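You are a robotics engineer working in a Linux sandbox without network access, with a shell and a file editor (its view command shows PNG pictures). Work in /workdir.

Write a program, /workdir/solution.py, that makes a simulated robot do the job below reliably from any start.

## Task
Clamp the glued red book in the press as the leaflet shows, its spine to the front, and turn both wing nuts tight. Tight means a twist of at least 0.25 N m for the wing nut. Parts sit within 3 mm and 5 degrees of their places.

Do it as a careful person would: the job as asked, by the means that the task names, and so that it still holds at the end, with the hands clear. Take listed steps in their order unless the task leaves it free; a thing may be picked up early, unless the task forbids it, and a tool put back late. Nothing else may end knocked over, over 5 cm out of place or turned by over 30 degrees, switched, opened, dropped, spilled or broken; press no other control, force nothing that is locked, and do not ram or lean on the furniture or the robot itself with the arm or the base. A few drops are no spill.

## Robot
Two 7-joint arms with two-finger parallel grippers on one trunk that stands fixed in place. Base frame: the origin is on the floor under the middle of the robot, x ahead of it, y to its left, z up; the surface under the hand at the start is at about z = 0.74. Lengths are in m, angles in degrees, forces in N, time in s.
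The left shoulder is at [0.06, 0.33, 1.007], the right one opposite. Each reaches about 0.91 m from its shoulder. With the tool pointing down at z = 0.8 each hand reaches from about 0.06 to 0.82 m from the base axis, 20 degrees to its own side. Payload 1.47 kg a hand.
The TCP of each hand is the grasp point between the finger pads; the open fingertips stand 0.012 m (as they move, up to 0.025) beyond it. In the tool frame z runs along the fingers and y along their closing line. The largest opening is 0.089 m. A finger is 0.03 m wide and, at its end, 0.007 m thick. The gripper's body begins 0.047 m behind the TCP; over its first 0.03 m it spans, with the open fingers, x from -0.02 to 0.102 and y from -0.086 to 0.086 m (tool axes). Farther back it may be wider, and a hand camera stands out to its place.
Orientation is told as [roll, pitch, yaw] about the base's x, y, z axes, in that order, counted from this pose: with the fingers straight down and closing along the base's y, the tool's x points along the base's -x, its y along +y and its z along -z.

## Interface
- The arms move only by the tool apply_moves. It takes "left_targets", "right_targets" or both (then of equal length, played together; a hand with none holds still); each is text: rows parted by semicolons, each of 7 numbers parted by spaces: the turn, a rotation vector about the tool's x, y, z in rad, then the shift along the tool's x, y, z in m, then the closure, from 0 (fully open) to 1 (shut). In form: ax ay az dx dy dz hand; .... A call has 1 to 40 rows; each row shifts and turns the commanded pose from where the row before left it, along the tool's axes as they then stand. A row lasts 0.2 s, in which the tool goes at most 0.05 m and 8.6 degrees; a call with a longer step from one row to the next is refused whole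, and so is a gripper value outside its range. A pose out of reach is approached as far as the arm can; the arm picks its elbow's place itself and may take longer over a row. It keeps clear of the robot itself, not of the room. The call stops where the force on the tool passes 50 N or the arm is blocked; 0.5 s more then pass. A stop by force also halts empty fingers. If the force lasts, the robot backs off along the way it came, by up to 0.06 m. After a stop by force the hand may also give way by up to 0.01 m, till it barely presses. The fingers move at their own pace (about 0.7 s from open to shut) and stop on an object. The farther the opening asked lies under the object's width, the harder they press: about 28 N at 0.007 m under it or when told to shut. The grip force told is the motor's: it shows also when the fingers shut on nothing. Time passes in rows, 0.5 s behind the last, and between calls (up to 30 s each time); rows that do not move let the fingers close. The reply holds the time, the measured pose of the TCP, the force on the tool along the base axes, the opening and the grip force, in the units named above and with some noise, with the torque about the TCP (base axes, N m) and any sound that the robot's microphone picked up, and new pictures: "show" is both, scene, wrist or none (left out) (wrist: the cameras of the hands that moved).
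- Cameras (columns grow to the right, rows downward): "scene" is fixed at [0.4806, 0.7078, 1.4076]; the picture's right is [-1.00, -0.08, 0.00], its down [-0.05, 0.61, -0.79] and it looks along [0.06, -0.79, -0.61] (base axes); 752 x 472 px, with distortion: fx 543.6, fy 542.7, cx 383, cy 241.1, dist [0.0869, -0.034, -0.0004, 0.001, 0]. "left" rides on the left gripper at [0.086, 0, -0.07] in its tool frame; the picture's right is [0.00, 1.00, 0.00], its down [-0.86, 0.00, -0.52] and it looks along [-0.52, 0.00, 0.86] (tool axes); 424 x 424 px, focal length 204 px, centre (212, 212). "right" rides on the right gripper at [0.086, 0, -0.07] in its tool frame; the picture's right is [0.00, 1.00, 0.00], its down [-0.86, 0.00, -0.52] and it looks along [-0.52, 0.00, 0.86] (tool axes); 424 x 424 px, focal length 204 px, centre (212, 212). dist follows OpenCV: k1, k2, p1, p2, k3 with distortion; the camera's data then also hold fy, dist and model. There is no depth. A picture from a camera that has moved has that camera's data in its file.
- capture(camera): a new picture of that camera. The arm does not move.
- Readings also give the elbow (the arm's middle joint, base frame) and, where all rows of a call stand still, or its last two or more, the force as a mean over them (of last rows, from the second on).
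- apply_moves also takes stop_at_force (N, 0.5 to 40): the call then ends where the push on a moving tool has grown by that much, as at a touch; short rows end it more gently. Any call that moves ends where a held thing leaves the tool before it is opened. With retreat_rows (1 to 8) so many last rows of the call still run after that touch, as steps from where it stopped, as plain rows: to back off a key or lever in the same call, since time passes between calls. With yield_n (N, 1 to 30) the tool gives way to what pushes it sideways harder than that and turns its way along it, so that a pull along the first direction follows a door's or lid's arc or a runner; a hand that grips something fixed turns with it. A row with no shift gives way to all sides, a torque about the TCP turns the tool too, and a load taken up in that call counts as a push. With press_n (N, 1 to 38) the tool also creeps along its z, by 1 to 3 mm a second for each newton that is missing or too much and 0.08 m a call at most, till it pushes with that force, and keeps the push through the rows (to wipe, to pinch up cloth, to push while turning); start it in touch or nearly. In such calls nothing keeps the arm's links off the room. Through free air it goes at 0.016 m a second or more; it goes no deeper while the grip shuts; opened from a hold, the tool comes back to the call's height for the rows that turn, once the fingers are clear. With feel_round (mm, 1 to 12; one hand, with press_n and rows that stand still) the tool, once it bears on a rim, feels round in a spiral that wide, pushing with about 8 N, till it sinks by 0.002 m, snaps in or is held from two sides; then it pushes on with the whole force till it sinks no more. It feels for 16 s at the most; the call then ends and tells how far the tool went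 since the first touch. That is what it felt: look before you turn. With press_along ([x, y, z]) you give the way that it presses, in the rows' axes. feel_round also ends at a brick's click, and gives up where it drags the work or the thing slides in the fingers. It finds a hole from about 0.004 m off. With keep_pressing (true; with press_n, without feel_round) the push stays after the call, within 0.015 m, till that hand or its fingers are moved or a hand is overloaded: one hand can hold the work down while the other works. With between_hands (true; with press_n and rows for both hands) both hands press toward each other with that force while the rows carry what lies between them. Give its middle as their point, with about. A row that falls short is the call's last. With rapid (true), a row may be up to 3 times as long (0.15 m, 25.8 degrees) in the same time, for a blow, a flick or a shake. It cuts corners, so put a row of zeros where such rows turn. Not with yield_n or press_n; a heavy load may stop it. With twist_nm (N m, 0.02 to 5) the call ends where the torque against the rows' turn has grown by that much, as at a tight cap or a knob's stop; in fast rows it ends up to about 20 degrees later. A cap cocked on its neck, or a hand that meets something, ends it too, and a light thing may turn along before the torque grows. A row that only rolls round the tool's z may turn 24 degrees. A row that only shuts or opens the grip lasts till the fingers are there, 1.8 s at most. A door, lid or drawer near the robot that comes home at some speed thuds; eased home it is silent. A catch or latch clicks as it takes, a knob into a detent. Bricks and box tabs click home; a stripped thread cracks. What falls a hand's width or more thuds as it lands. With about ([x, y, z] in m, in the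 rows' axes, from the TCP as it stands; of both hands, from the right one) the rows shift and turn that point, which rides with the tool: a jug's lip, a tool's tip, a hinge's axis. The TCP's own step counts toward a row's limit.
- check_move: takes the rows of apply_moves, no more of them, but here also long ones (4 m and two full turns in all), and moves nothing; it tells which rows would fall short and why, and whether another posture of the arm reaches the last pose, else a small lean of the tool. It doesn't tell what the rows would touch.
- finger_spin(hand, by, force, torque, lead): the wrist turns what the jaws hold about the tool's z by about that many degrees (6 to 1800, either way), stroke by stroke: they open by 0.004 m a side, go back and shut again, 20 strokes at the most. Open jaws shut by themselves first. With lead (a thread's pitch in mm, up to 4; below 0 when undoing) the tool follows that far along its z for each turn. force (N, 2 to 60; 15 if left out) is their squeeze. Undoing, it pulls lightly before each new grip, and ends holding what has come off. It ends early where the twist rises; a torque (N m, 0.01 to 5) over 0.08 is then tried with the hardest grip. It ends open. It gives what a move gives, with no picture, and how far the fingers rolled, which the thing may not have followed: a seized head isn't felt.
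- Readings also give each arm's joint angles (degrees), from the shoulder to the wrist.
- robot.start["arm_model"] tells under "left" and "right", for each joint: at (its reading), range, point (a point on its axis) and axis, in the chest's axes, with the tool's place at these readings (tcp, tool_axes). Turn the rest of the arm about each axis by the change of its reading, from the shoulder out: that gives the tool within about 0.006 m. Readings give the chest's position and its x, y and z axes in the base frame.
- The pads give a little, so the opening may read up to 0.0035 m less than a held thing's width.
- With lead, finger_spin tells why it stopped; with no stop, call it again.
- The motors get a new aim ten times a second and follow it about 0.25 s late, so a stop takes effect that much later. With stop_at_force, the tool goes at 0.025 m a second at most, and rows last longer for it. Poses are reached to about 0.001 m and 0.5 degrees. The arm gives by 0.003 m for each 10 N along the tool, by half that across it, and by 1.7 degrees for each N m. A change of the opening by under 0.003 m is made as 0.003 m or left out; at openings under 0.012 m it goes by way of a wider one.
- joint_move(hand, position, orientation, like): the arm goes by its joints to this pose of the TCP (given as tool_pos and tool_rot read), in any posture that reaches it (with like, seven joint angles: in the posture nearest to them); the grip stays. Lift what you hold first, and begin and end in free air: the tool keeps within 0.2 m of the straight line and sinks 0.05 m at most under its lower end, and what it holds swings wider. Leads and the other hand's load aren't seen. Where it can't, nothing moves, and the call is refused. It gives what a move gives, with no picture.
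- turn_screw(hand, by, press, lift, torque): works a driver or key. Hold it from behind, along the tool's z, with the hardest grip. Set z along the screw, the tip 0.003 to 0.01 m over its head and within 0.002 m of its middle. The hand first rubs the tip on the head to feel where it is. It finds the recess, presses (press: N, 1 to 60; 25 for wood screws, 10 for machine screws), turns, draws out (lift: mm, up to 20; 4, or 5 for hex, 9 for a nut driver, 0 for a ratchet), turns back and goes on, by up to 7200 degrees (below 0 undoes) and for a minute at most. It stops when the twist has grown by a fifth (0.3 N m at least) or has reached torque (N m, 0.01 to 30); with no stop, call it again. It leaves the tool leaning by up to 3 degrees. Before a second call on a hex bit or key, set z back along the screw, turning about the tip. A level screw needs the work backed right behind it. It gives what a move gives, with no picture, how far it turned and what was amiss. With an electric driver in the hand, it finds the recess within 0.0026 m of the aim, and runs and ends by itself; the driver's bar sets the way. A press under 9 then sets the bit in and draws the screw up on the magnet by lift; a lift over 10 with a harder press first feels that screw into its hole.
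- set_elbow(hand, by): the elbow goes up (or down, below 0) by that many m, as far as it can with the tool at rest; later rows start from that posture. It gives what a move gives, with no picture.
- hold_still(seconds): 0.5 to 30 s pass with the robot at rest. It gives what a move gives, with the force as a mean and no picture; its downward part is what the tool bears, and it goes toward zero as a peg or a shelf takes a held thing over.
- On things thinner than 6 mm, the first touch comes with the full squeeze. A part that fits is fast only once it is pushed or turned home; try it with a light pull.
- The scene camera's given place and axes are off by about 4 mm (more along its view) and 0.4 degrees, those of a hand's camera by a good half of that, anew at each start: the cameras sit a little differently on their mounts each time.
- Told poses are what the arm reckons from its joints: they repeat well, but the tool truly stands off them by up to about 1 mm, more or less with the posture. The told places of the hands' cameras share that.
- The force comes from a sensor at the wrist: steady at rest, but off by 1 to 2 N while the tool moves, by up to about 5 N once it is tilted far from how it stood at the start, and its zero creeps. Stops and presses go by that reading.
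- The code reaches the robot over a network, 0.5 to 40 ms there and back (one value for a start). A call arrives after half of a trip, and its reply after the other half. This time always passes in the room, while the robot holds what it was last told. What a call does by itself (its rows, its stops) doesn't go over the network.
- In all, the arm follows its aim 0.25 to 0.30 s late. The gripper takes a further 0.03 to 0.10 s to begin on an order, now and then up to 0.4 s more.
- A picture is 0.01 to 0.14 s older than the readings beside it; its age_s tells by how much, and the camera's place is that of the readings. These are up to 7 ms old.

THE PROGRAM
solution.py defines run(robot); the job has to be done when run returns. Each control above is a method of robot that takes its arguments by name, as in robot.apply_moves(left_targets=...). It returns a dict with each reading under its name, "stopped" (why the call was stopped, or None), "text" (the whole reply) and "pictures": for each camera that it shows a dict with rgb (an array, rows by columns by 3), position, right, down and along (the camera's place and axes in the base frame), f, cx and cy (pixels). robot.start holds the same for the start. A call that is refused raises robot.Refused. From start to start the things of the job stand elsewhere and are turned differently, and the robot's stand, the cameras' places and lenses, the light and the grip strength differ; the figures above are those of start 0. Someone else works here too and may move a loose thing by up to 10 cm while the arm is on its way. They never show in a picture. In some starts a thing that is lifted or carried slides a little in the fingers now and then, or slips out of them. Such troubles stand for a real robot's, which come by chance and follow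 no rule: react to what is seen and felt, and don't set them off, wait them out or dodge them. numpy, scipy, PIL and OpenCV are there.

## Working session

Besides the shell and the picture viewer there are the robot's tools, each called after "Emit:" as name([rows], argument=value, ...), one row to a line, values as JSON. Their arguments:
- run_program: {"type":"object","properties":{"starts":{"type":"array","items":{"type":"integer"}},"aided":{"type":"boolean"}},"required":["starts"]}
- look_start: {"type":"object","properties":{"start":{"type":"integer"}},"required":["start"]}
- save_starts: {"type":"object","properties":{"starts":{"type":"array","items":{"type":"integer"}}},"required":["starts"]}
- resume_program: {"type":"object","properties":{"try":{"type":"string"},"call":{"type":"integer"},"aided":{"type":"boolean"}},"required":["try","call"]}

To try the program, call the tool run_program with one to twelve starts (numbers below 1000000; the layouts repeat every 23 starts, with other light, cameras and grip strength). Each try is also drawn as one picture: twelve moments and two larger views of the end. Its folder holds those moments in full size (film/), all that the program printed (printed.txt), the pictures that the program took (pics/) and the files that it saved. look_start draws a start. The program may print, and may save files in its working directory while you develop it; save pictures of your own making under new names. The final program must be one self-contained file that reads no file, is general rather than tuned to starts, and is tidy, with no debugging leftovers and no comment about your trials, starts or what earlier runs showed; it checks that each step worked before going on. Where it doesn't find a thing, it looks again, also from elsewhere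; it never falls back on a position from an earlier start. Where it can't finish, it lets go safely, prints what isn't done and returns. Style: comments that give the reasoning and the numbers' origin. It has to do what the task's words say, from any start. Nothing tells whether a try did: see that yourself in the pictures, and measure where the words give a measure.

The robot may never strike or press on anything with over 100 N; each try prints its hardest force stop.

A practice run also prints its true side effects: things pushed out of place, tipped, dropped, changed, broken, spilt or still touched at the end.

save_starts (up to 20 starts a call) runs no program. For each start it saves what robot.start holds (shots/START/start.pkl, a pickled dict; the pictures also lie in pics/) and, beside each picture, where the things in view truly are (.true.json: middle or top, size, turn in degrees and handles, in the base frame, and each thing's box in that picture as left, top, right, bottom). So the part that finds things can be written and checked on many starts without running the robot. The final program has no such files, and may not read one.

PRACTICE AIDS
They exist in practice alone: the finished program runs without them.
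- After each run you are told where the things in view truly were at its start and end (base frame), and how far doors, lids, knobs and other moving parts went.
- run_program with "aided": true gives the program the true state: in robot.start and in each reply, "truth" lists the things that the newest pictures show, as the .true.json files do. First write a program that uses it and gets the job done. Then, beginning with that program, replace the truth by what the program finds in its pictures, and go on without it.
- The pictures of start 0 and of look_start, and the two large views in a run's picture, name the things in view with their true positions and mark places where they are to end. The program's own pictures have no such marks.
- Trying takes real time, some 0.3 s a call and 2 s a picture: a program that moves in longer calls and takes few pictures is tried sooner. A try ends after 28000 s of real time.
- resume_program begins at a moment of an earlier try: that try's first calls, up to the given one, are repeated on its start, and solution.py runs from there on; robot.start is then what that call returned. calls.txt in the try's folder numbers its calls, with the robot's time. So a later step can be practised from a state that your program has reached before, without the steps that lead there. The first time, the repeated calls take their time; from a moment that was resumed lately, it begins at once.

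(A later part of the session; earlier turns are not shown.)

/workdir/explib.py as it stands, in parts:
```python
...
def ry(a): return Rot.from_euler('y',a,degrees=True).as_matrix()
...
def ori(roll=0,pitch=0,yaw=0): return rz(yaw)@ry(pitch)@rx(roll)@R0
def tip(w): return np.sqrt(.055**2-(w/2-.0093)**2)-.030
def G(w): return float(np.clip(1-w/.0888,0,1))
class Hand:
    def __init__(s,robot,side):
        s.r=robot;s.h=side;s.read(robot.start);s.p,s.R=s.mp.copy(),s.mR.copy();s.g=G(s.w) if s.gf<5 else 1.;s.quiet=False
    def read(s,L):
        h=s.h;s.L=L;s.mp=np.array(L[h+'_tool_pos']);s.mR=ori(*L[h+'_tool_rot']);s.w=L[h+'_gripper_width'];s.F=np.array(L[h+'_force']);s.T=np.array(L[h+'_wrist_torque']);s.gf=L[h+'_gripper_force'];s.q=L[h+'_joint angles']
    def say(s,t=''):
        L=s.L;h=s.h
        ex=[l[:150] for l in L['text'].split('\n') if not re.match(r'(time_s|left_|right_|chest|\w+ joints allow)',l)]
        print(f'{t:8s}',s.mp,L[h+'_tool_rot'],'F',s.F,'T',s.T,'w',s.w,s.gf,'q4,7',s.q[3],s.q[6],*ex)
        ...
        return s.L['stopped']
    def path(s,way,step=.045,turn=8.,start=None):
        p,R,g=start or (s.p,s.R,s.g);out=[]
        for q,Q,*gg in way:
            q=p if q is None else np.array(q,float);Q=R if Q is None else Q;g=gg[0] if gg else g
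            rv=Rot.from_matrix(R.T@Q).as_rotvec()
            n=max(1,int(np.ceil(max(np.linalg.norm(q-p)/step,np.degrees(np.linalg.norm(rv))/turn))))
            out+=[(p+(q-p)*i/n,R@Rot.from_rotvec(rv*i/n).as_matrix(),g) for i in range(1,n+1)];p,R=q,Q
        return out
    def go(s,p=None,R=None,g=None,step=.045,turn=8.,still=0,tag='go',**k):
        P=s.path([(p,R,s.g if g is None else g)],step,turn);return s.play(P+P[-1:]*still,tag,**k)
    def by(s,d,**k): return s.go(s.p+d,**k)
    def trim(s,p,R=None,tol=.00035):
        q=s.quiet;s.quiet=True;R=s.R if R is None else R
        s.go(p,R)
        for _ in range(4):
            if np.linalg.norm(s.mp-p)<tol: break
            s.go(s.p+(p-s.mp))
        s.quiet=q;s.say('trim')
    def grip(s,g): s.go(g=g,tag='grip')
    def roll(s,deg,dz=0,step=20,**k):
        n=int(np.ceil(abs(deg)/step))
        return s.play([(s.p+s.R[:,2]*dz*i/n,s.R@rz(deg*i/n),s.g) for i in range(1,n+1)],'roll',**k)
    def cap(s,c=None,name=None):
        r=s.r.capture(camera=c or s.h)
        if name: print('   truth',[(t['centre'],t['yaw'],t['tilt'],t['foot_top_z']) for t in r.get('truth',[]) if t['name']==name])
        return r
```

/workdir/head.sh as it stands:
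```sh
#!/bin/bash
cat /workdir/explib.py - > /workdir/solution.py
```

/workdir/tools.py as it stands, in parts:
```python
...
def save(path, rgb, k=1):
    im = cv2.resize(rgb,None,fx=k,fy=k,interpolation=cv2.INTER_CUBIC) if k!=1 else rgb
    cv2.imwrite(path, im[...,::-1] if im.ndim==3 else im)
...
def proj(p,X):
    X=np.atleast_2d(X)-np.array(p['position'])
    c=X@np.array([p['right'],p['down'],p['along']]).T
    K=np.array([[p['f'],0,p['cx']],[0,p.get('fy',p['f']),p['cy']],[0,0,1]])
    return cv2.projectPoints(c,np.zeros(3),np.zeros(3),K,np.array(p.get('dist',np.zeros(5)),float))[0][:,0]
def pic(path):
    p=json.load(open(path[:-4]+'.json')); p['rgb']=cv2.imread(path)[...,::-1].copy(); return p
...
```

Emit:
run_program(starts=[1], aided=true)

```text
start 1: the program ran to its end; ended at 27 s after 28 calls; force stops 0; side effects: none; picture: runs/007_start1/film.png
truly, at the start (base frame, m): fence strip middle [0.458, 0.285, 0.765], turned -90.0 degrees; glued book middle [0.675, 0.285, 0.803], turned 0.0 degrees; pressing board middle [0.579, 0.339, 0.762], turned -107.0 degrees; cross bar middle [0.665, -0.265, 0.76], turned -90.0 degrees; washer middle [0.578, -0.205, 0.758], turned -90.0 degrees; washer middle [0.578, -0.305, 0.758], turned -90.0 degrees; wing nut middle [0.478, -0.205, 0.762], turned 116.0 degrees; wing nut middle [0.482, -0.362, 0.762], turned -107.0 degrees; press kit board middle [0.58, 0.015, 0.759], turned -90.0 degrees; book press bed middle [0.635, 0.015, 0.814], turned -90.0 degrees
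truly, at the end (base frame, m): fence strip middle [0.458, 0.285, 0.765], turned -90.0 degrees; glued book middle [0.675, 0.285, 0.803], turned 0.0 degrees; pressing board middle [0.579, 0.339, 0.762], turned -107.0 degrees; cross bar middle [0.665, -0.265, 0.76], turned -90.0 degrees; washer middle [0.578, -0.205, 0.758], turned -90.0 degrees; washer middle [0.578, -0.305, 0.758], turned -90.0 degrees; wing nut middle [0.636, -0.09, 0.888], turned -98.0 degrees; wing nut middle [0.482, -0.362, 0.762], turned -107.0 degrees; book press bed middle [0.636, 0.015, 0.814], turned -90.0 degrees; press kit board middle [0.58, 0.015, 0.759], turned -90.0 degrees; book press leaflet middle [0.907, -0.182, 0.873], turned -96.0 degrees
  0. ] T [ 0.02 -0.01  0.01] w 0.0208 27.0 q4,7 134.7 -119.6
   truth [([0.478, -0.205, 0.762], 116.0, 0, [0.749, 0.774]), ([0.482, -0.362, 0.762], -107.0, 0, [0.749, 0.774])]
go       [ 0.4774 -0.205   0.9355] [0.1, 0.0, -64.1] F [ 0.3 -0.4 -0.1] T [0.07 0.05 0.  ] w 0.0208 27.1 q4,7 127.1 -91.9
go       [ 0.6365 -0.0902  0.9277] [-0.1, 0.2, -0.1] F [ 0.2 -0.3  0. ] T [0.04 0.02 0.  ] w 0.0208 26.9 q4,7 77.6 -171.8
trim     [ 0.6363 -0.0894  0.9081] [-0.1, 0.2, -0.2] F [ 0.   0.  -0.2] T [-0.01 -0.01  0.  ] w 0.0208 27.3 q4,7 79.6 -171.9
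   truth [([0.636, -0.089, 0.894], -180.0, 0, [0.881, 0.907]), ([0.482, -0.362, 0.762], -107.0, 0, [0.749, 0.774])]
go       [ 0.6364 -0.0899  0.9035] [-0.1, 0.2, -0.2] F [ 0.3 -0.3  0.2] T [ 0.03  0.01 -0.02] w 0.0208 26.4 q4,7 80.0 -172.0 stopped in row 7 (right hand): the force on the tool changed by as much as was asked; the commanded pose now lies on the row's line, as far along as t
   truth [([0.635, -0.09, 0.89], -175.0, 0, [0.877, 0.902]), ([0.482, -0.362, 0.762], -107.0, 0, [0.749, 0.774])]
roll     [ 0.6361 -0.0909  0.9032] [-0.3, 0.1, -50.5] F [-3.1 -2.4  3.7] T [0.   0.02 0.04] w 0.0208 26.6 q4,7 79.7 -124.1
roll     [ 0.6351 -0.0909  0.9029] [-0.1, -0.3, -100.4] F [-3.1 -3.5  3.1] T [-0.07  0.08  0.  ] w 0.0208 27.0 q4,7 79.8 -76.3
roll     [ 0.636  -0.0897  0.9027] [-0.2, -0.1, -150.0] F [-0.3 -1.2  2.3] T [0.1  0.02 0.04] w 0.0195 26.9 q4,7 79.1 -29.0
roll     [ 0.636  -0.0903  0.9027] [-0.1, -0.2, 160.2] F [-0.3 -0.1  3.2] T [0.   0.09 0.03] w 0.0195 27.0 q4,7 79.0 18.7
roll     [ 0.6356 -0.0907  0.9025] [0.0, -0.2, 110.0] F [-2.9 -2.1  3.7] T [0.08 0.   0.04] w 0.0195 26.9 q4,7 78.7 67.1
roll     [ 0.6348 -0.0906  0.9022] [0.0, -0.1, 60.0] F [-3.  -1.6  2.8] T [ 0.04 -0.1   0.03] w 0.0195 26.9 q4,7 78.6 115.4
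   truth [([0.636, -0.09, 0.888], -98.0, 0, [0.876, 0.901]), ([0.482, -0.362, 0.762], -107.0, 0, [0.749, 0.774])]
go       [ 0.6354 -0.0899  0.9029] [0.0, 0.2, 60.0] F [-1.4 -2.1 -4.7] T [-0.03 -0.02  0.  ] w 0.0195 26.9 q4,7 78.1 115.7
grip     [ 0.6349 -0.0898  0.903 ] [-0.1, 0.0, 60.1] F [-0.2 -0.2  0.5] T [ 0.02 -0.03 -0.01] w 0.0887 0.1 q4,7 78.5 115.6
   truth [([0.636, -0.09, 0.888], -98.0, 0, [0.876, 0.901]), ([0.482, -0.362, 0.762], -107.0, 0, [0.749, 0.774])]
go       [ 0.636  -0.089   0.9556] [-0.1, 0.1, 60.1] F [ 0.4 -0.1  0.5] T [0.   0.05 0.  ] w 0.0887 0.1 q4,7 72.6 117.9
   truth [([0.636, -0.09, 0.888], -98.0, 0, [0.876, 0.901]), ([0.482, -0.362, 0.762], -107.0, 0, [0.749, 0.774])]
```

```bash
cd /workdir; ./head.sh <<'E'
def run(robot):
    a=Hand(robot,'right');a.quiet=True
    R=ori(0,0,-64)
    a.go([.478,-.205,.83],R,g=G(.04))
    a.trim(np.array([.478,-.205,.749+.002+tip(.021)]))
    a.grip(1)
    a.by([0,0,.16])
    rod=np.array([.636,.015-.105,.878]);z=.002+tip(.021)
    a.go(rod+[0,0,.05],ori(0,0,-40))
    for off,turn in [((0,0),0),((0,0),30),((0,0),60),((0,0),100),((.001,0),100),((.002,0),100),((0,-.003),100),((-.002,.0),100)]:
        print('--',off,turn)
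        a.trim(rod+[*off,z+.003],ori(0,0,-40))
        a.by([0,0,-.012],step=.001,stop_at_force=2); print('touch',a.mp,a.F)
        if turn:
            a.roll(turn,press_n=3,step=10); print('turned',a.mp,a.F,a.T)
        r=a.by([0,0,.006],step=.001,stop_at_force=5 if turn else 2); print('pull',bool(r),a.mp,a.F,a.w)
        if r:
            a.roll(-turn-50,dz=-(turn+50)/360*.0015,step=10)
            r=a.by([0,0,.006],step=.001,stop_at_force=3); print('pull2',bool(r),a.mp,a.F)
            if r: break
E
```

```text
(no output)
```

Emit:
run_program(starts=[1])

```text
start 1: the program ran to its end; ended at 114 s after 76 calls; force stops 0; side effects: press nut is still touched; picture: runs/008_start1/film.png
truly, at the start (base frame, m): fence strip middle [0.458, 0.285, 0.765], turned -90.0 degrees; glued book middle [0.675, 0.285, 0.803], turned 0.0 degrees; pressing board middle [0.579, 0.339, 0.762], turned -107.0 degrees; cross bar middle [0.665, -0.265, 0.76], turned -90.0 degrees; washer middle [0.578, -0.205, 0.758], turned -90.0 degrees; washer middle [0.578, -0.305, 0.758], turned -90.0 degrees; wing nut middle [0.478, -0.205, 0.762], turned 116.0 degrees; wing nut middle [0.482, -0.362, 0.762], turned -107.0 degrees; press kit board middle [0.58, 0.015, 0.759], turned -90.0 degrees; book press bed middle [0.635, 0.015, 0.814], turned -90.0 degrees
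truly, at the end (base frame, m): fence strip middle [0.458, 0.285, 0.765], turned -90.0 degrees; glued book middle [0.675, 0.285, 0.803], turned 0.0 degrees; pressing board middle [0.579, 0.339, 0.762], turned -107.0 degrees; cross bar middle [0.665, -0.265, 0.76], turned -90.0 degrees; washer middle [0.578, -0.205, 0.758], turned -90.0 degrees; washer middle [0.578, -0.305, 0.758], turned -90.0 degrees; wing nut middle [0.639, -0.116, 0.889], turned 21.0 degrees; wing nut middle [0.482, -0.362, 0.762], turned -107.0 degrees; book press bed middle [0.586, -0.025, 0.814], turned -60.0 degrees; press kit board middle [0.58, 0.015, 0.759], turned -90.0 degrees; book press leaflet middle [0.907, -0.182, 0.873], turned -96.0 degrees
    [ 0.6363 -0.0907  0.9084] [0.0, 0.2, -40.3] F [-0.4 -0.1 -0.5] T [ 0.01 -0.07  0.  ] w 0.0208 27.1 q4,7 79.5 -133.6
touch [ 0.6359 -0.0913  0.9036] [-0.7 -1.7 -3.4]
pull True [ 0.6367 -0.0905  0.9045] [-0.4 -0.8  0.2] 0.0205
pull2 False [ 0.636  -0.0904  0.9115] [-0.4 -0.1  0.2]
-- (0, 0) 30
trim     [ 0.6359 -0.0898  0.9081] [-0.1, -0.3, -39.7] F [-0.5  0.  -0.2] T [ 0.   -0.08  0.  ] w 0.0192 27.2 q4,7 80.6 -128.4
touch [ 0.636  -0.0901  0.9034] [ 0.3 -0.3  0.9]
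turned [ 0.6359 -0.0903  0.9032] [-0.5 -0.7  2.5] [0.04 0.07 0.03]
pull True [ 0.6354 -0.0901  0.9031] [-1.1 -0.5 -0.6] 0.0192
pull2 False [ 0.6359 -0.09    0.9099] [ 0.  -0.3 -0.4]
-- (0, 0) 60
trim     [ 0.6352 -0.0902  0.9072] [0.3, -0.2, -40.1] F [-0.1 -0.2 -0.2] T [ 0.03 -0.01  0.  ] w 0.0192 27.0 q4,7 81.7 -127.0
touch [ 0.6354 -0.0905  0.9034] [-1.2 -0.7  1. ]
turned [ 0.635  -0.0907  0.9031] [-2.7 -2.3  2.5] [0.02 0.01 0.03]
pull True [ 0.6355 -0.0907  0.9033] [-0.6 -2.1 -2.7] 0.0192
pull2 False [ 0.6358 -0.0902  0.911 ] [-0.2 -0.3  0.3]
-- (0, 0) 100
trim     [ 0.6362 -0.0906  0.9089] [0.4, -0.2, -39.8] F [ 0.2 -0.3  0.2] T [0.04 0.01 0.  ] w 0.0192 27.2 q4,7 81.3 -126.2
touch [ 0.6359 -0.0907  0.9033] [-1.5 -0.7  0.4]
turned [ 0.6354 -0.0907  0.9029] [-4.8 -1.8  2.7] [-0.03  0.    0.04]
pull True [ 0.6355 -0.0907  0.9029] [-2.4 -0.9 -1.1] 0.0192
pull2 False [ 0.6365 -0.0901  0.9099] [-0.3  0.1  0. ]
-- (0.001, 0) 100
trim     [ 0.637  -0.0895  0.9084] [0.4, 0.0, -40.1] F [ 0.7 -0.5 -0.1] T [0.07 0.11 0.  ] w 0.0192 26.6 q4,7 81.0 -124.2
touch [ 0.6356 -0.0903  0.903 ] [-2.7 -0.8 -2.4]
turned [ 0.6362 -0.0903  0.9029] [-6.  -2.2  2.2] [0.02 0.01 0.05]
pull True [ 0.636  -0.0902  0.9028] [-2.9 -0.9 -2. ] 0.0192
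pull2 False [ 0.6377 -0.0898  0.9091] [-0.1 -0.2  0.1]
-- (0.002, 0) 100
trim     [ 0.638  -0.0897  0.908 ] [0.0, 0.1, -39.7] F [ 0.5 -0.1  0. ] T [0.02 0.07 0.01] w 0.0192 26.8 q4,7 80.3 -122.4
touch [ 0.6385 -0.0894  0.9044] [0.4 0.1 0.9]
turned [ 0.6363 -0.0892  0.9014] [-4.5 -0.5  1.6] [-0.08 -0.08  0.04]
pull True [ 0.6368 -0.0893  0.9017] [-4.3  0.1 -0.6] 0.0192
pull2 False [ 0.6373 -0.0913  0.9083] [-3.1 -0.4 -1.2]
-- (0, -0.003) 100
trim     [ 0.6355 -0.0933  0.9084] [0.2, 0.6, -39.7] F [-6.4  5.3  0.5] T [0.08 0.19 0.04] w 0.0 22.0 q4,7 81.5 -120.5
touch [ 0.6347 -0.0925  0.9082] [-3.6  1.2 -0.9]
turned [ 0.6376 -0.091   0.8987] [0.3 3.2 2.3] [ 0.03 -0.07  0.04]
pull True [ 0.6374 -0.091   0.899 ] [ 2.5  3.5 -1.6] 0.0
pull2 True [ 0.6351 -0.0927  0.9004] [0.1 0.9 0.3]
```

```bash
cd /workdir; grep -v trim $(ls -d runs/* | tail -1)/printed.txt | head -24
```

```text
-- (0, 0) 0
touch [ 0.6359 -0.0913  0.9036] [-0.7 -1.7 -3.4]
pull True [ 0.6367 -0.0905  0.9045] [-0.4 -0.8  0.2] 0.0205
pull2 False [ 0.636  -0.0904  0.9115] [-0.4 -0.1  0.2]
-- (0, 0) 30
touch [ 0.636  -0.0901  0.9034] [ 0.3 -0.3  0.9]
turned [ 0.6359 -0.0903  0.9032] [-0.5 -0.7  2.5] [0.04 0.07 0.03]
pull True [ 0.6354 -0.0901  0.9031] [-1.1 -0.5 -0.6] 0.0192
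pull2 False [ 0.6359 -0.09    0.9099] [ 0.  -0.3 -0.4]
-- (0, 0) 60
touch [ 0.6354 -0.0905  0.9034] [-1.2 -0.7  1. ]
turned [ 0.635  -0.0907  0.9031] [-2.7 -2.3  2.5] [0.02 0.01 0.03]
pull True [ 0.6355 -0.0907  0.9033] [-0.6 -2.1 -2.7] 0.0192
pull2 False [ 0.6358 -0.0902  0.911 ] [-0.2 -0.3  0.3]
-- (0, 0) 100
touch [ 0.6359 -0.0907  0.9033] [-1.5 -0.7  0.4]
turned [ 0.6354 -0.0907  0.9029] [-4.8 -1.8  2.7] [-0.03  0.    0.04]
pull True [ 0.6355 -0.0907  0.9029] [-2.4 -0.9 -1.1] 0.0192
pull2 False [ 0.6365 -0.0901  0.9099] [-0.3  0.1  0. ]
-- (0.001, 0) 100
touch [ 0.6356 -0.0903  0.903 ] [-2.7 -0.8 -2.4]
turned [ 0.6362 -0.0903  0.9029] [-6.  -2.2  2.2] [0.02 0.01 0.05]
pull True [ 0.636  -0.0902  0.9028] [-2.9 -0.9 -2. ] 0.0192
pull2 False [ 0.6377 -0.0898  0.9091] [-0.1 -0.2  0.1]
```

```bash
cd /workdir
./head.sh <<'E'
def run(robot):
    a=Hand(robot,'left');a.quiet=True
    p=robot.start['pictures']['scene']
    z=p['down'];y=p['right'];R=np.array([np.cross(y,z),y,z]).T
    u,_,v=np.linalg.svd(R);R=u@v
    P=p['position']+.5*p['along']+.12*z
    a.go(P,R);a.say()
    for w in (.0888,.05,.024,.0):
        a.grip(G(w));a.cap('scene');a.say()
    a.roll(-90 if a.q[6]<0 and False else 90);a.say();a.cap('scene')
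    a.roll(-180);a.say();a.cap('scene')
E
```

```text
(no output)
```

Emit:
run_program(starts=[0])

```text
start 0: the program ran to its end; ended at 12 s after 13 calls; force stops 0; side effects: none; picture: runs/009_start0/film.png
truly, at the start (base frame, m): fence strip middle [0.566, 0.27, 0.765], turned -171.0 degrees; glued book middle [0.725, 0.185, 0.803], turned 0.0 degrees; pressing board middle [0.603, 0.147, 0.762], turned -102.0 degrees; cross bar middle [0.726, -0.417, 0.76], turned 93.0 degrees; washer middle [0.628, -0.305, 0.758], turned -90.0 degrees; washer middle [0.628, -0.405, 0.758], turned -90.0 degrees; wing nut middle [0.55, -0.269, 0.762], turned 118.0 degrees; wing nut middle [0.535, -0.374, 0.762], turned -32.0 degrees; press kit board middle [0.63, -0.085, 0.759], turned -90.0 degrees; book press bed middle [0.685, -0.085, 0.814], turned -90.0 degrees
truly, at the end (base frame, m): fence strip middle [0.566, 0.27, 0.765], turned -171.0 degrees; glued book middle [0.725, 0.185, 0.803], turned 0.0 degrees; pressing board middle [0.603, 0.147, 0.762], turned -102.0 degrees; cross bar middle [0.726, -0.417, 0.76], turned 93.0 degrees; washer middle [0.628, -0.305, 0.758], turned -90.0 degrees; washer middle [0.628, -0.405, 0.758], turned -90.0 degrees; wing nut middle [0.55, -0.269, 0.762], turned 118.0 degrees; wing nut middle [0.535, -0.374, 0.762], turned -32.0 degrees; press kit board middle [0.63, -0.085, 0.759], turned -90.0 degrees; book press bed middle [0.685, -0.085, 0.814], turned -90.0 degrees
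         [0.506  0.3867 1.0071] [-0.3, -38.0, 94.6] F [ 0.3  0.3 -1. ] T [0.06 0.03 0.03] w 0.0888 0.0 q4,7 115.7 -62.6
         [0.5059 0.3864 1.0069] [-0.2, -38.0, 94.3] F [ 0.5  0.1 -1. ] T [0.08 0.06 0.05] w 0.0888 0.1 q4,7 115.8 -62.7
         [0.5059 0.3864 1.0069] [-0.2, -38.0, 94.3] F [ 0.3  0.  -1. ] T [0.09 0.04 0.03] w 0.05 0.0 q4,7 115.8 -62.7
         [0.5059 0.3864 1.0069] [-0.2, -38.0, 94.3] F [ 0.3 -0.1 -0.9] T [0.08 0.04 0.04] w 0.0239 0.0 q4,7 115.8 -62.7
         [0.5059 0.3864 1.0069] [-0.2, -38.0, 94.3] F [ 0.5  0.1 -1. ] T [0.08 0.06 0.05] w 0.0 23.1 q4,7 115.8 -62.7
         [0.5057 0.3865 1.006 ] [37.7, 0.2, 4.3] F [ 0.4  0.1 -1. ] T [0.06 0.04 0.04] w 0.0 22.7 q4,7 115.6 -153.0
         [0.5058 0.387  1.007 ] [-37.6, 0.4, -175.5] F [ 0.8  0.2 -0.9] T [0.06 0.09 0.07] w 0.0 22.7 q4,7 115.8 27.4
```

```bash
cd /workdir; python - <<'E'
from tools import *
f=sorted(glob.glob(sorted(glob.glob('runs/*'))[-1]+'/pics/*scene.png'))[1:]
ims=[]
for n in [f[0],f[2],f[3],f[-1]]:
    p=pic(n); P=np.array(p['position'])+.5*np.array(p['along'])+.12*np.array(p['down'])
    k=2; ys,xs=np.mgrid[-200*k:40*k,-125*k:125*k]/k*1e-3
    X=P+xs[...,None]*np.array(p['right'])+ys[...,None]*np.array(p['down'])
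    u=proj(p,X.reshape(-1,3)).reshape(*xs.shape,2).astype(np.float32)-.5
    im=cv2.remap((255*(p['rgb']/255)**.6).astype(np.uint8),u[...,0],u[...,1],cv2.INTER_CUBIC)
    for v in range(-120,121,20): im[::4,(v+125)*k]=(255,255,0) if v else (255,0,0)
    for v in range(-200,40,20): im[(v+200)*k,::4]=(255,255,0) if v else (255,0,0)
    ims.append(im)
save('v/a.png',np.vstack([np.hstack(ims[:2]),np.hstack(ims[2:])]))
E
```

```text
(no output)
```

View /workdir/v/a.png

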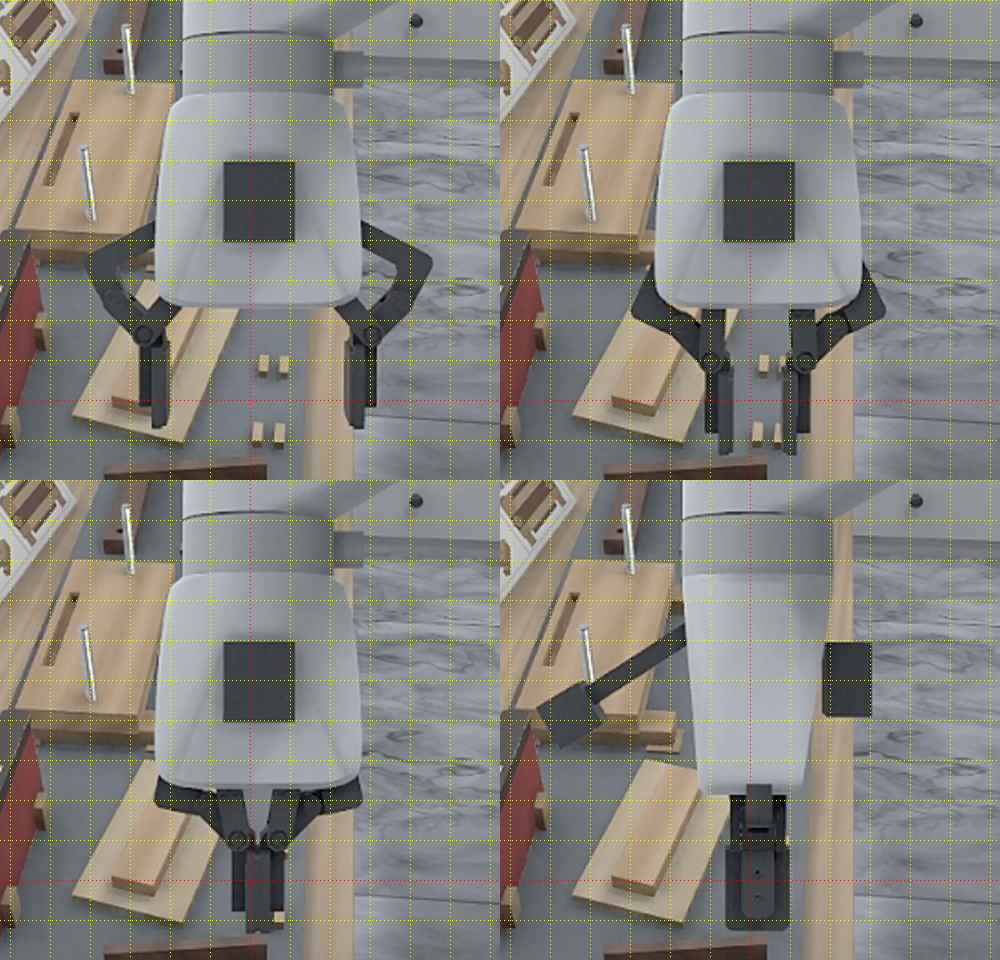

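```bash
cd /workdir
cat > seq1.py <<'E'
def run(robot):
    L=Hand(robot,'left');A=Hand(robot,'right')
    B=np.array([.636,.015,.749]);m=1e-3
    def at(x,y,z): return B+np.array([x,y,z])*m
    def tcp(P,R,w): return P-R[:,2]*tip(w)
    A.go([.40,-.33,1.0],ori(0,0,-30))
    # fence
    R=ori(0,0,90)
    L.go(tcp(at(-178,270,70),R,.008),R,g=G(.035))
    L.trim(tcp(at(-178,270,19),R,.008));L.grip(1)
    L.by([0,0,.14]);L.go(tcp(at(51.6,0,160),R,.008));L.trim(tcp(at(51.6,0,19+46+4),R,.008));L.cap(name='fence strip')
    L.by([0,0,-.025],step=.002,stop_at_force=4);L.cap(name='fence strip')
    L.grip(G(.03));L.by([0,0,.11]);L.cap(name='fence strip')
    # book
    L.go(tcp(at(39,270,160),R,.024),R,g=G(.05));L.trim(tcp(at(39,270,86),R,.024));L.grip(1)
    L.by([0,0,.06]);L.cap(name='glued book')
    b=13
    R2=ry(-(90-b))@R
    def hold(x,z):  # lower fore edge of the book at x, z
        return tcp(at(x,0,z)-R2[:,2]*.086+ry(b)@np.array([0,0,.012]),R2,.024)
    L.by([0,0,.10])
    L.go(hold(30,150)+[0,.27,0],R2);L.go(hold(30,150));L.cap(name='glued book')
    L.go(hold(30,52));L.by([0,0,-.012],step=.002,stop_at_force=3);L.cap(name='glued book');L.cap('scene')
    for w in (.035,.05,.068): L.grip(G(w))
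    L.cap(name='glued book');L.cap('scene')
    L.by([-.04,0,0]);L.by([0,0,.1])
    R=ori(0,0,0)
    L.go(tcp(at(-110,0,120),R,.0888),R,g=0);L.cap(name='glued book')
    L.go(tcp(at(-103,0,50),R,.0888));L.by([.04,0,0],step=.004,stop_at_force=4);L.cap(name='glued book')
    L.by([-.01,0,0]);L.by([0,0,.12]);L.cap(name='glued book')
    # board
    R=ori(0,0,73)
    L.go(tcp(at(-57,324,140),R,.035),R,g=G(.06));L.trim(tcp(at(-57,324,13),R,.035));L.grip(1)
    L.by([0,0,.15]);R=ori(0,0,90)
    L.go(tcp(at(0,0,163),R,.035),R);L.trim(tcp(at(0,0,13+70+4),R,.035));L.cap(name='pressing board')
    L.by([0,0,-.012],step=.002,stop_at_force=4);L.grip(G(.05));L.by([0,0,.08]);L.cap(name='pressing board')
    L.go([.40,.33,1.0],ori(0,0,30))
    # bar
    R=ori(0,0,-90)
    A.go(tcp(at(29,-280,120),R,.038),R,g=G(.06));A.trim(tcp(at(29,-280,4),R,.038));A.grip(1)
    A.by([0,0,.15]);A.go(tcp(at(0,0,154),R,.038));A.trim(tcp(at(0,0,4+129+3),R,.038));A.cap(name='cross bar')
    A.by([0,0,-.045],step=.002,stop_at_force=4);A.cap(name='cross bar')
    A.grip(G(.055));A.by([0,0,.06]);A.cap(name='cross bar')
    A.go(at(-20,0,200),ori(0,0,0),g=0);A.cap()
E
./head.sh < seq1.py
```

```text
(no output)
```

Emit:
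run_program(starts=[1], aided=true)

```text
start 1: the program ran to its end; ended at 101 s after 92 calls; force stops 0; side effects: none; picture: runs/010_start1/film.png
truly, at the start (base frame, m): fence strip middle [0.458, 0.285, 0.765], turned -90.0 degrees; glued book middle [0.675, 0.285, 0.803], turned 0.0 degrees; pressing board middle [0.579, 0.339, 0.762], turned -107.0 degrees; cross bar middle [0.665, -0.265, 0.76], turned -90.0 degrees; washer middle [0.578, -0.205, 0.758], turned -90.0 degrees; washer middle [0.578, -0.305, 0.758], turned -90.0 degrees; wing nut middle [0.478, -0.205, 0.762], turned 116.0 degrees; wing nut middle [0.482, -0.362, 0.762], turned -107.0 degrees; press kit board middle [0.58, 0.015, 0.759], turned -90.0 degrees; book press bed middle [0.635, 0.015, 0.814], turned -90.0 degrees
truly, at the end (base frame, m): fence strip middle [0.688, 0.015, 0.799], turned -90.0 degrees; glued book middle [0.675, 0.285, 0.803], turned 0.0 degrees; pressing board middle [0.636, 0.015, 0.808], turned -90.0 degrees; cross bar middle [0.635, 0.015, 0.832], turned -90.0 degrees; washer middle [0.578, -0.205, 0.758], turned -90.0 degrees; washer middle [0.578, -0.305, 0.758], turned -90.0 degrees; wing nut middle [0.478, -0.205, 0.762], turned 116.0 degrees; wing nut middle [0.482, -0.362, 0.762], turned -107.0 degrees; book press bed middle [0.635, 0.015, 0.814], turned -90.0 degrees; press kit board middle [0.58, 0.015, 0.759], turned -90.0 degrees; book press leaflet middle [0.907, -0.182, 0.873], turned -96.0 degrees
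0.3382 0.9363] [0.0, -0.1, 72.9] F [ 0.3  0.  -1.4] T [0.   0.04 0.02] w 0.036 27.1 q4,7 108.8 -107.2
go       [0.636  0.015  0.9372] [-0.3, -0.1, 90.0] F [-0.4  0.3 -1.2] T [-0.03 -0.1   0.03] w 0.036 26.4 q4,7 64.8 -57.4
trim     [0.6358 0.0149 0.8603] [-0.2, -0.1, 90.1] F [-0.2 -0.2 -1.6] T [ 0.03 -0.04  0.  ] w 0.036 26.6 q4,7 72.8 -56.7
   truth [([0.636, 0.015, 0.836], -90.0, 0, [0.823, 0.849])]
go       [0.636  0.0145 0.8488] [-0.2, -0.1, 90.1] F [ 0.  -0.2 -1.9] T [ 0.03 -0.01  0.  ] w 0.036 27.1 q4,7 73.5 -56.6
grip     [0.6361 0.0145 0.8489] [-0.2, -0.1, 90.1] F [-0.2 -0.1 -0.3] T [ 0.   -0.05  0.  ] w 0.0505 0.0 q4,7 73.5 -56.6
go       [0.6351 0.0143 0.9274] [-0.1, -0.1, 90.0] F [ 0.3  0.  -1.2] T [0.   0.05 0.  ] w 0.0505 0.0 q4,7 66.2 -57.2
   truth [([0.636, 0.015, 0.808], -90.0, 0, [0.795, 0.821])]
go       [0.3992 0.3292 0.999 ] [-0.1, 0.0, 30.0] F [-0.1  0.1 -0.6] T [-0.02 -0.03  0.  ] w 0.0505 0.1 q4,7 137.1 -149.3
go       [ 0.6651 -0.266   0.8936] [-0.1, -0.3, -90.1] F [ 0.1 -0.1  0.4] T [0.01 0.01 0.01] w 0.0601 0.1 q4,7 85.6 -104.7
trim     [ 0.6652 -0.2653  0.7776] [-0.1, -0.3, -90.1] F [-0.3 -0.3  0.8] T [ 0.03 -0.05  0.  ] w 0.0601 0.0 q4,7 90.0 -108.9
grip     [ 0.6652 -0.2653  0.7776] [-0.1, -0.3, -90.1] F [ 0.4 -0.4  0.7] T [0.08 0.01 0.  ] w 0.0381 26.9 q4,7 90.0 -108.9
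go       [ 0.6659 -0.2645  0.9271] [-0.1, -0.2, -90.1] F [ 0.5  0.2 -0.9] T [-0.04  0.07  0.  ] w 0.0381 26.8 q4,7 82.2 -103.3
go       [0.6369 0.0139 0.9247] [-0.2, -0.3, -90.1] F [ 0.2 -0.2 -1. ] T [0.02 0.02 0.  ] w 0.0381 26.8 q4,7 56.0 -74.3
trim     [0.6362 0.0157 0.9092] [-0.2, -0.3, -90.1] F [ 0.3 -0.7 -1. ] T [0.1  0.03 0.01] w 0.0381 26.2 q4,7 58.2 -74.6
   truth [([0.636, 0.016, 0.892], -90.0, 0, [0.88, 0.903])]
go       [0.6358 0.0153 0.9056] [-0.2, -0.3, -90.1] F [ 0.4  0.  -1. ] T [-0.01  0.06  0.  ] w 0.0381 26.8 q4,7 58.8 -74.7 stopped in row 4 (right hand): the force on the tool changed by as much as was asked; the commanded pose now lies on the row's line, as far along as t
   truth [([0.636, 0.016, 0.888], -90.0, 0, [0.877, 0.899])]
grip     [0.6361 0.0152 0.9061] [-0.2, -0.3, -90.1] F [0.  0.3 0.3] T [-0.05  0.    0.  ] w 0.0552 0.2 q4,7 58.7 -74.6
go       [0.6358 0.0146 0.9657] [-0.2, -0.3, -90.1] F [ 0.6 -0.1  0. ] T [0.02 0.09 0.  ] w 0.0552 0.0 q4,7 48.5 -72.0
   truth [([0.635, 0.015, 0.832], -90.0, 0, [0.821, 0.843])]
go       [0.6167 0.015  0.9489] [-0.1, -0.1, 0.0] F [ 0.4 -0.4  0.5] T [0.05 0.07 0.  ] w 0.0887 0.0 q4,7 62.9 -159.5
```

```bash
cd /workdir; grep -v "^go .* [-0-9.]*$" $(ls -d runs/* | tail -1)/printed.txt | cut -c1-150 | head -34
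```

```text
trim     [0.4572 0.285  0.7923] [0.1, 0.1, 89.8] F [ 0.2  0.2 -0.1] T [-0.04  0.03  0.  ] w 0.0347 0.1 q4,7 143.3 -85.8
grip     [0.4572 0.2851 0.7923] [0.1, 0.1, 90.0] F [ 0.2 -0.1 -0.1] T [0.03 0.02 0.  ] w 0.0081 27.4 q4,7 143.3 -85.6
trim     [0.6875 0.0151 0.8426] [0.1, 0.1, 90.0] F [ 0.4  0.2 -0.4] T [-0.03  0.04  0.01] w 0.0081 26.5 q4,7 49.5 -64.1
   truth [([0.688, 0.015, 0.815], -90.0, 0, [0.799, 0.831])]
go       [0.6881 0.0153 0.8262] [0.1, 0.1, 90.0] F [0.  0.1 0.2] T [0.03 0.01 0.02] w 0.0081 26.8 q4,7 50.5 -64.1 stopped in row 12 (left hand): the f
   truth [([0.688, 0.015, 0.799], -90.0, 0, [0.783, 0.815])]
grip     [0.6881 0.0153 0.8262] [0.1, 0.1, 90.0] F [0.2 0.  0. ] T [-0.01  0.02  0.02] w 0.0301 0.1 q4,7 50.5 -64.1
   truth [([0.688, 0.015, 0.799], -90.0, 0, [0.783, 0.815])]
go       [0.6872 0.0621 0.9366] [0.2, 0.0, 90.0] F [ 0.5  0.3 -0.5] T [-0.07  0.07  0.  ] w 0.0499 0.0 q4,7 -3.5 -66.9 left hand out of reach, approac
trim     [0.6906 0.0813 0.9302] [1.1, -0.4, 90.0] F [ 0.3  0.1 -0.2] T [-0.02  0.02  0.  ] w 0.0499 0.0 q4,7 -4.4 -68.5 left hand out of reach, approa
grip     [0.6906 0.0812 0.9303] [1.1, -0.4, 90.0] F [ 0.2  0.1 -0.2] T [-0.02  0.02  0.  ] w 0.0 21.1 q4,7 -4.3 -68.5
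   truth [([0.675, 0.285, 0.803], 0.0, 90, [0.749, 0.857])]
go       [0.69   0.0817 0.9902] [1.1, -0.4, 90.0] F [ 0.2  0.  -0.6] T [-0.01  0.03  0.01] w 0.0 21.1 q4,7 23.3 -68.8 left hand out of reach, approach
   truth [([0.675, 0.285, 0.803], 0.0, 90, [0.749, 0.857])]
   truth [([0.675, 0.285, 0.803], 0.0, 90, [0.749, 0.857])]
grip     [0.561  0.0147 0.825 ] [-77.1, -0.2, 89.8] F [ 0.   0.2 -0.2] T [ 0.   -0.03 -0.04] w 0.0347 0.1 q4,7 126.0 72.0
grip     [0.561  0.0147 0.825 ] [-77.1, -0.2, 89.8] F [ 0.1  0.2 -0.2] T [-0.01 -0.03 -0.04] w 0.0499 0.1 q4,7 126.0 72.0
grip     [0.561  0.0147 0.825 ] [-77.1, -0.2, 89.8] F [0.  0.2 0. ] T [-0.01 -0.01 -0.04] w 0.0679 0.2 q4,7 126.0 72.0
   truth [([0.675, 0.285, 0.803], 0.0, 90, [0.749, 0.857])]
   truth [([0.675, 0.285, 0.803], 0.0, 90, [0.749, 0.857])]
   truth [([0.675, 0.285, 0.803], 0.0, 90, [0.749, 0.857])]
   truth [([0.675, 0.285, 0.803], 0.0, 90, [0.749, 0.857])]
trim     [0.5797 0.3392 0.7866] [-0.1, -0.1, 72.9] F [ 0.  -0.1 -0.2] T [ 0.01 -0.02  0.  ] w 0.0601 0.1 q4,7 117.0 -106.2
grip     [0.5794 0.3392 0.7866] [-0.1, -0.1, 72.9] F [-0.1  0.  -0.1] T [ 0.07 -0.07  0.02] w 0.036 26.7 q4,7 117.0 -106.2
trim     [0.6358 0.0149 0.8603] [-0.2, -0.1, 90.1] F [-0.2 -0.2 -1.6] T [ 0.03 -0.04  0.  ] w 0.036 26.6 q4,7 72.8 -56.7
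   truth [([0.636, 0.015, 0.836], -90.0, 0, [0.823, 0.849])]
grip     [0.6361 0.0145 0.8489] [-0.2, -0.1, 90.1] F [-0.2 -0.1 -0.3] T [ 0.   -0.05  0.  ] w 0.0505 0.0 q4,7 73.5 -56.6
   truth [([0.636, 0.015, 0.808], -90.0, 0, [0.795, 0.821])]
trim     [ 0.6652 -0.2653  0.7776] [-0.1, -0.3, -90.1] F [-0.3 -0.3  0.8] T [ 0.03 -0.05  0.  ] w 0.0601 0.0 q4,7 90.0 -108.9
grip     [ 0.6652 -0.2653  0.7776] [-0.1, -0.3, -90.1] F [ 0.4 -0.4  0.7] T [0.08 0.01 0.  ] w 0.0381 26.9 q4,7 90.0 -108.9
trim     [0.6362 0.0157 0.9092] [-0.2, -0.3, -90.1] F [ 0.3 -0.7 -1. ] T [0.1  0.03 0.01] w 0.0381 26.2 q4,7 58.2 -74.6
   truth [([0.636, 0.016, 0.892], -90.0, 0, [0.88, 0.903])]
go       [0.6358 0.0153 0.9056] [-0.2, -0.3, -90.1] F [ 0.4  0.  -1. ] T [-0.01  0.06  0.  ] w 0.0381 26.8 q4,7 58.8 -74.7 stopped in row 4 (right han
   truth [([0.636, 0.016, 0.888], -90.0, 0, [0.877, 0.899])]
```

```bash
cd /workdir
python - <<'E'
s=open('explib.py').read()
s=s.replace("class Hand:","""def stretch(h,p,R):
    d=np.array(p)-[.06,.33 if h=='left' else -.33,1.007];a=d@R[:,2]
    return np.hypot(np.sqrt(d@d-a*a)-.076,a-.247)
def ease(h,p,R,lim=.642):
    d=np.array(p)-[.06,.33 if h=='left' else -.33,1.007];ax=np.cross(R[:,2],d);ax/=np.linalg.norm(ax)
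    for t in np.arange(0,60,.25):
        Q=Rot.from_rotvec(ax*np.radians(t)).as_matrix()@R
        if stretch(h,p,Q)<=lim: break
    return Q
class Hand:""")
s=s.replace("        return out\n","        return [(p,ease(s.h,p,R,s.lim),g) for p,R,g in out]\n").replace("s.quiet=False","s.quiet=False;s.lim=.645").replace("turn=8.","turn=6.").replace("step=.045","step=.035")
open('explib.py','w').write(s)
s=open('seq1.py').read()
s=s.replace("L.by([0,0,.11])","L.by([0,0,.04]);L.by([-.03,0,.07])")
s=s.replace("""    A.by([0,0,-.045],step=.002,stop_at_force=4);A.cap(name='cross bar')
""","""    A.by([0,0,-.045],step=.002,stop_at_force=4);A.cap(name='cross bar')
    A.go(still=3,press_n=6);A.go(still=3,press_n=8,feel_round=2);A.by([0,0,-.045],step=.004,stop_at_force=8);A.cap(name='cross bar')
""")
open('seq1.py','w').write(s)
E
./head.sh < seq1.py
```

```text
(no output)
```

Emit:
run_program(starts=[1], aided=true)

```text
start 1: the program ran to its end; ended at 128 s after 88 calls; force stops 0; side effects: none; picture: runs/011_start1/film.png
truly, at the start (base frame, m): fence strip middle [0.458, 0.285, 0.765], turned -90.0 degrees; glued book middle [0.675, 0.285, 0.803], turned 0.0 degrees; pressing board middle [0.579, 0.339, 0.762], turned -107.0 degrees; cross bar middle [0.665, -0.265, 0.76], turned -90.0 degrees; washer middle [0.578, -0.205, 0.758], turned -90.0 degrees; washer middle [0.578, -0.305, 0.758], turned -90.0 degrees; wing nut middle [0.478, -0.205, 0.762], turned 116.0 degrees; wing nut middle [0.482, -0.362, 0.762], turned -107.0 degrees; press kit board middle [0.58, 0.015, 0.759], turned -90.0 degrees; book press bed middle [0.635, 0.015, 0.814], turned -90.0 degrees
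truly, at the end (base frame, m): fence strip middle [0.688, 0.015, 0.799], turned -90.0 degrees; glued book middle [0.63, 0.015, 0.807], turned -178.0 degrees; pressing board middle [0.636, 0.014, 0.832], turned -90.0 degrees; cross bar middle [0.634, 0.014, 0.856], turned -90.0 degrees; washer middle [0.578, -0.205, 0.758], turned -90.0 degrees; washer middle [0.578, -0.305, 0.758], turned -90.0 degrees; wing nut middle [0.478, -0.205, 0.762], turned 116.0 degrees; wing nut middle [0.482, -0.362, 0.762], turned -107.0 degrees; book press bed middle [0.634, 0.015, 0.814], turned -90.0 degrees; press kit board middle [0.58, 0.015, 0.759], turned -90.0 degrees; book press leaflet middle [0.907, -0.182, 0.873], turned -96.0 degrees
05 0.2 q4,7 72.1 -75.0
go       [0.6358 0.015  0.9367] [-0.1, 0.2, 90.0] F [ 0.1  0.1 -0.2] T [-0.03  0.01  0.  ] w 0.0505 0.0 q4,7 64.2 -72.7
   truth [([0.636, 0.014, 0.832], -90.0, 0, [0.819, 0.845])]
go       [0.3992 0.3304 0.9996] [-0.1, -0.2, 29.9] F [ 0.  -0.2 -0.5] T [0.02 0.01 0.01] w 0.0505 0.0 q4,7 136.0 -127.7
go       [ 0.665  -0.2637  0.8949] [0.2, -0.2, -89.9] F [0.2 0.  0.5] T [0.01 0.04 0.01] w 0.0601 0.1 q4,7 85.8 -104.6
trim     [ 0.6652 -0.2648  0.7772] [0.2, -0.2, -89.9] F [ 0.  -0.4  0.5] T [ 0.06 -0.01  0.01] w 0.0601 0.2 q4,7 90.3 -109.1
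grip     [ 0.665  -0.2649  0.7771] [0.3, -0.2, -89.9] F [0.1 0.3 2.1] T [-0.22  0.08 -0.01] w 0.0381 26.6 q4,7 90.5 -109.2
go       [ 0.664  -0.2655  0.9268] [0.3, 0.2, -89.9] F [ 0.2  0.  -1.3] T [-0.01  0.02  0.  ] w 0.0381 27.6 q4,7 83.7 -103.8
go       [0.6356 0.0151 0.9285] [0.3, 0.3, -89.8] F [ 0.1 -0.6 -1.2] T [0.08 0.02 0.01] w 0.0381 26.9 q4,7 57.3 -74.7
trim     [0.636  0.0149 0.9086] [0.2, 0.2, -89.8] F [ 0.4 -0.3 -1. ] T [0.03 0.05 0.  ] w 0.0381 26.9 q4,7 60.1 -75.3
   truth [([0.636, 0.015, 0.892], -90.0, 0, [0.88, 0.903])]
go       [0.6356 0.015  0.8732] [0.2, 0.0, -89.8] F [-0.5 -0.2  0.9] T [-0.08 -0.01 -0.02] w 0.0381 26.9 q4,7 63.5 -76.8 stopped in row 20 (right hand): the force on the tool changed by as much as was asked; the commanded pose now lies on the row's line, as far along as 
   truth [([0.636, 0.015, 0.856], -90.0, 0, [0.845, 0.867])]
go       [0.6358 0.0149 0.8732] [0.2, 0.0, -89.9] F [-1.2 -0.2  4.7] T [-0.15  0.14 -0.08] w 0.0381 26.6 q4,7 63.4 -76.6
go       [0.6337 0.0131 0.8721] [0.8, 1.2, -89.6] F [-0.3 -0.8  6.4] T [ 0.01  0.15 -0.22] w 0.0381 26.8 q4,7 67.2 -77.0 the right tool went since the first touch: [-0.0021, -0.0015, -0.0009]
go       [0.6337 0.0131 0.8719] [0.7, 1.3, -89.6] F [ 0.2 -0.5  0.3] T [0.12 0.01 0.  ] w 0.0381 27.1 q4,7 67.3 -76.9 stopped in row 3 (right hand): the force on the tool changed by as much as was asked; the commanded pose now lies on the row's line, as far along as t
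   truth [([0.634, 0.014, 0.856], -90.0, 0, [0.845, 0.867])]
grip     [0.6328 0.0136 0.8717] [0.7, 1.3, -89.6] F [0.3 0.  0.2] T [-0.01  0.05  0.  ] w 0.0552 0.0 q4,7 67.5 -76.9
go       [0.6326 0.0137 0.9323] [0.6, 1.2, -90.1] F [ 0.2 -0.2  0.4] T [0.01 0.02 0.  ] w 0.0552 0.1 q4,7 60.8 -74.1
   truth [([0.634, 0.014, 0.856], -90.0, 0, [0.845, 0.867])]
go       [0.6155 0.0157 0.9478] [0.0, 0.1, -0.5] F [ 0.8 -0.3  0.4] T [0.03 0.12 0.  ] w 0.0887 0.1 q4,7 63.0 -158.1
```

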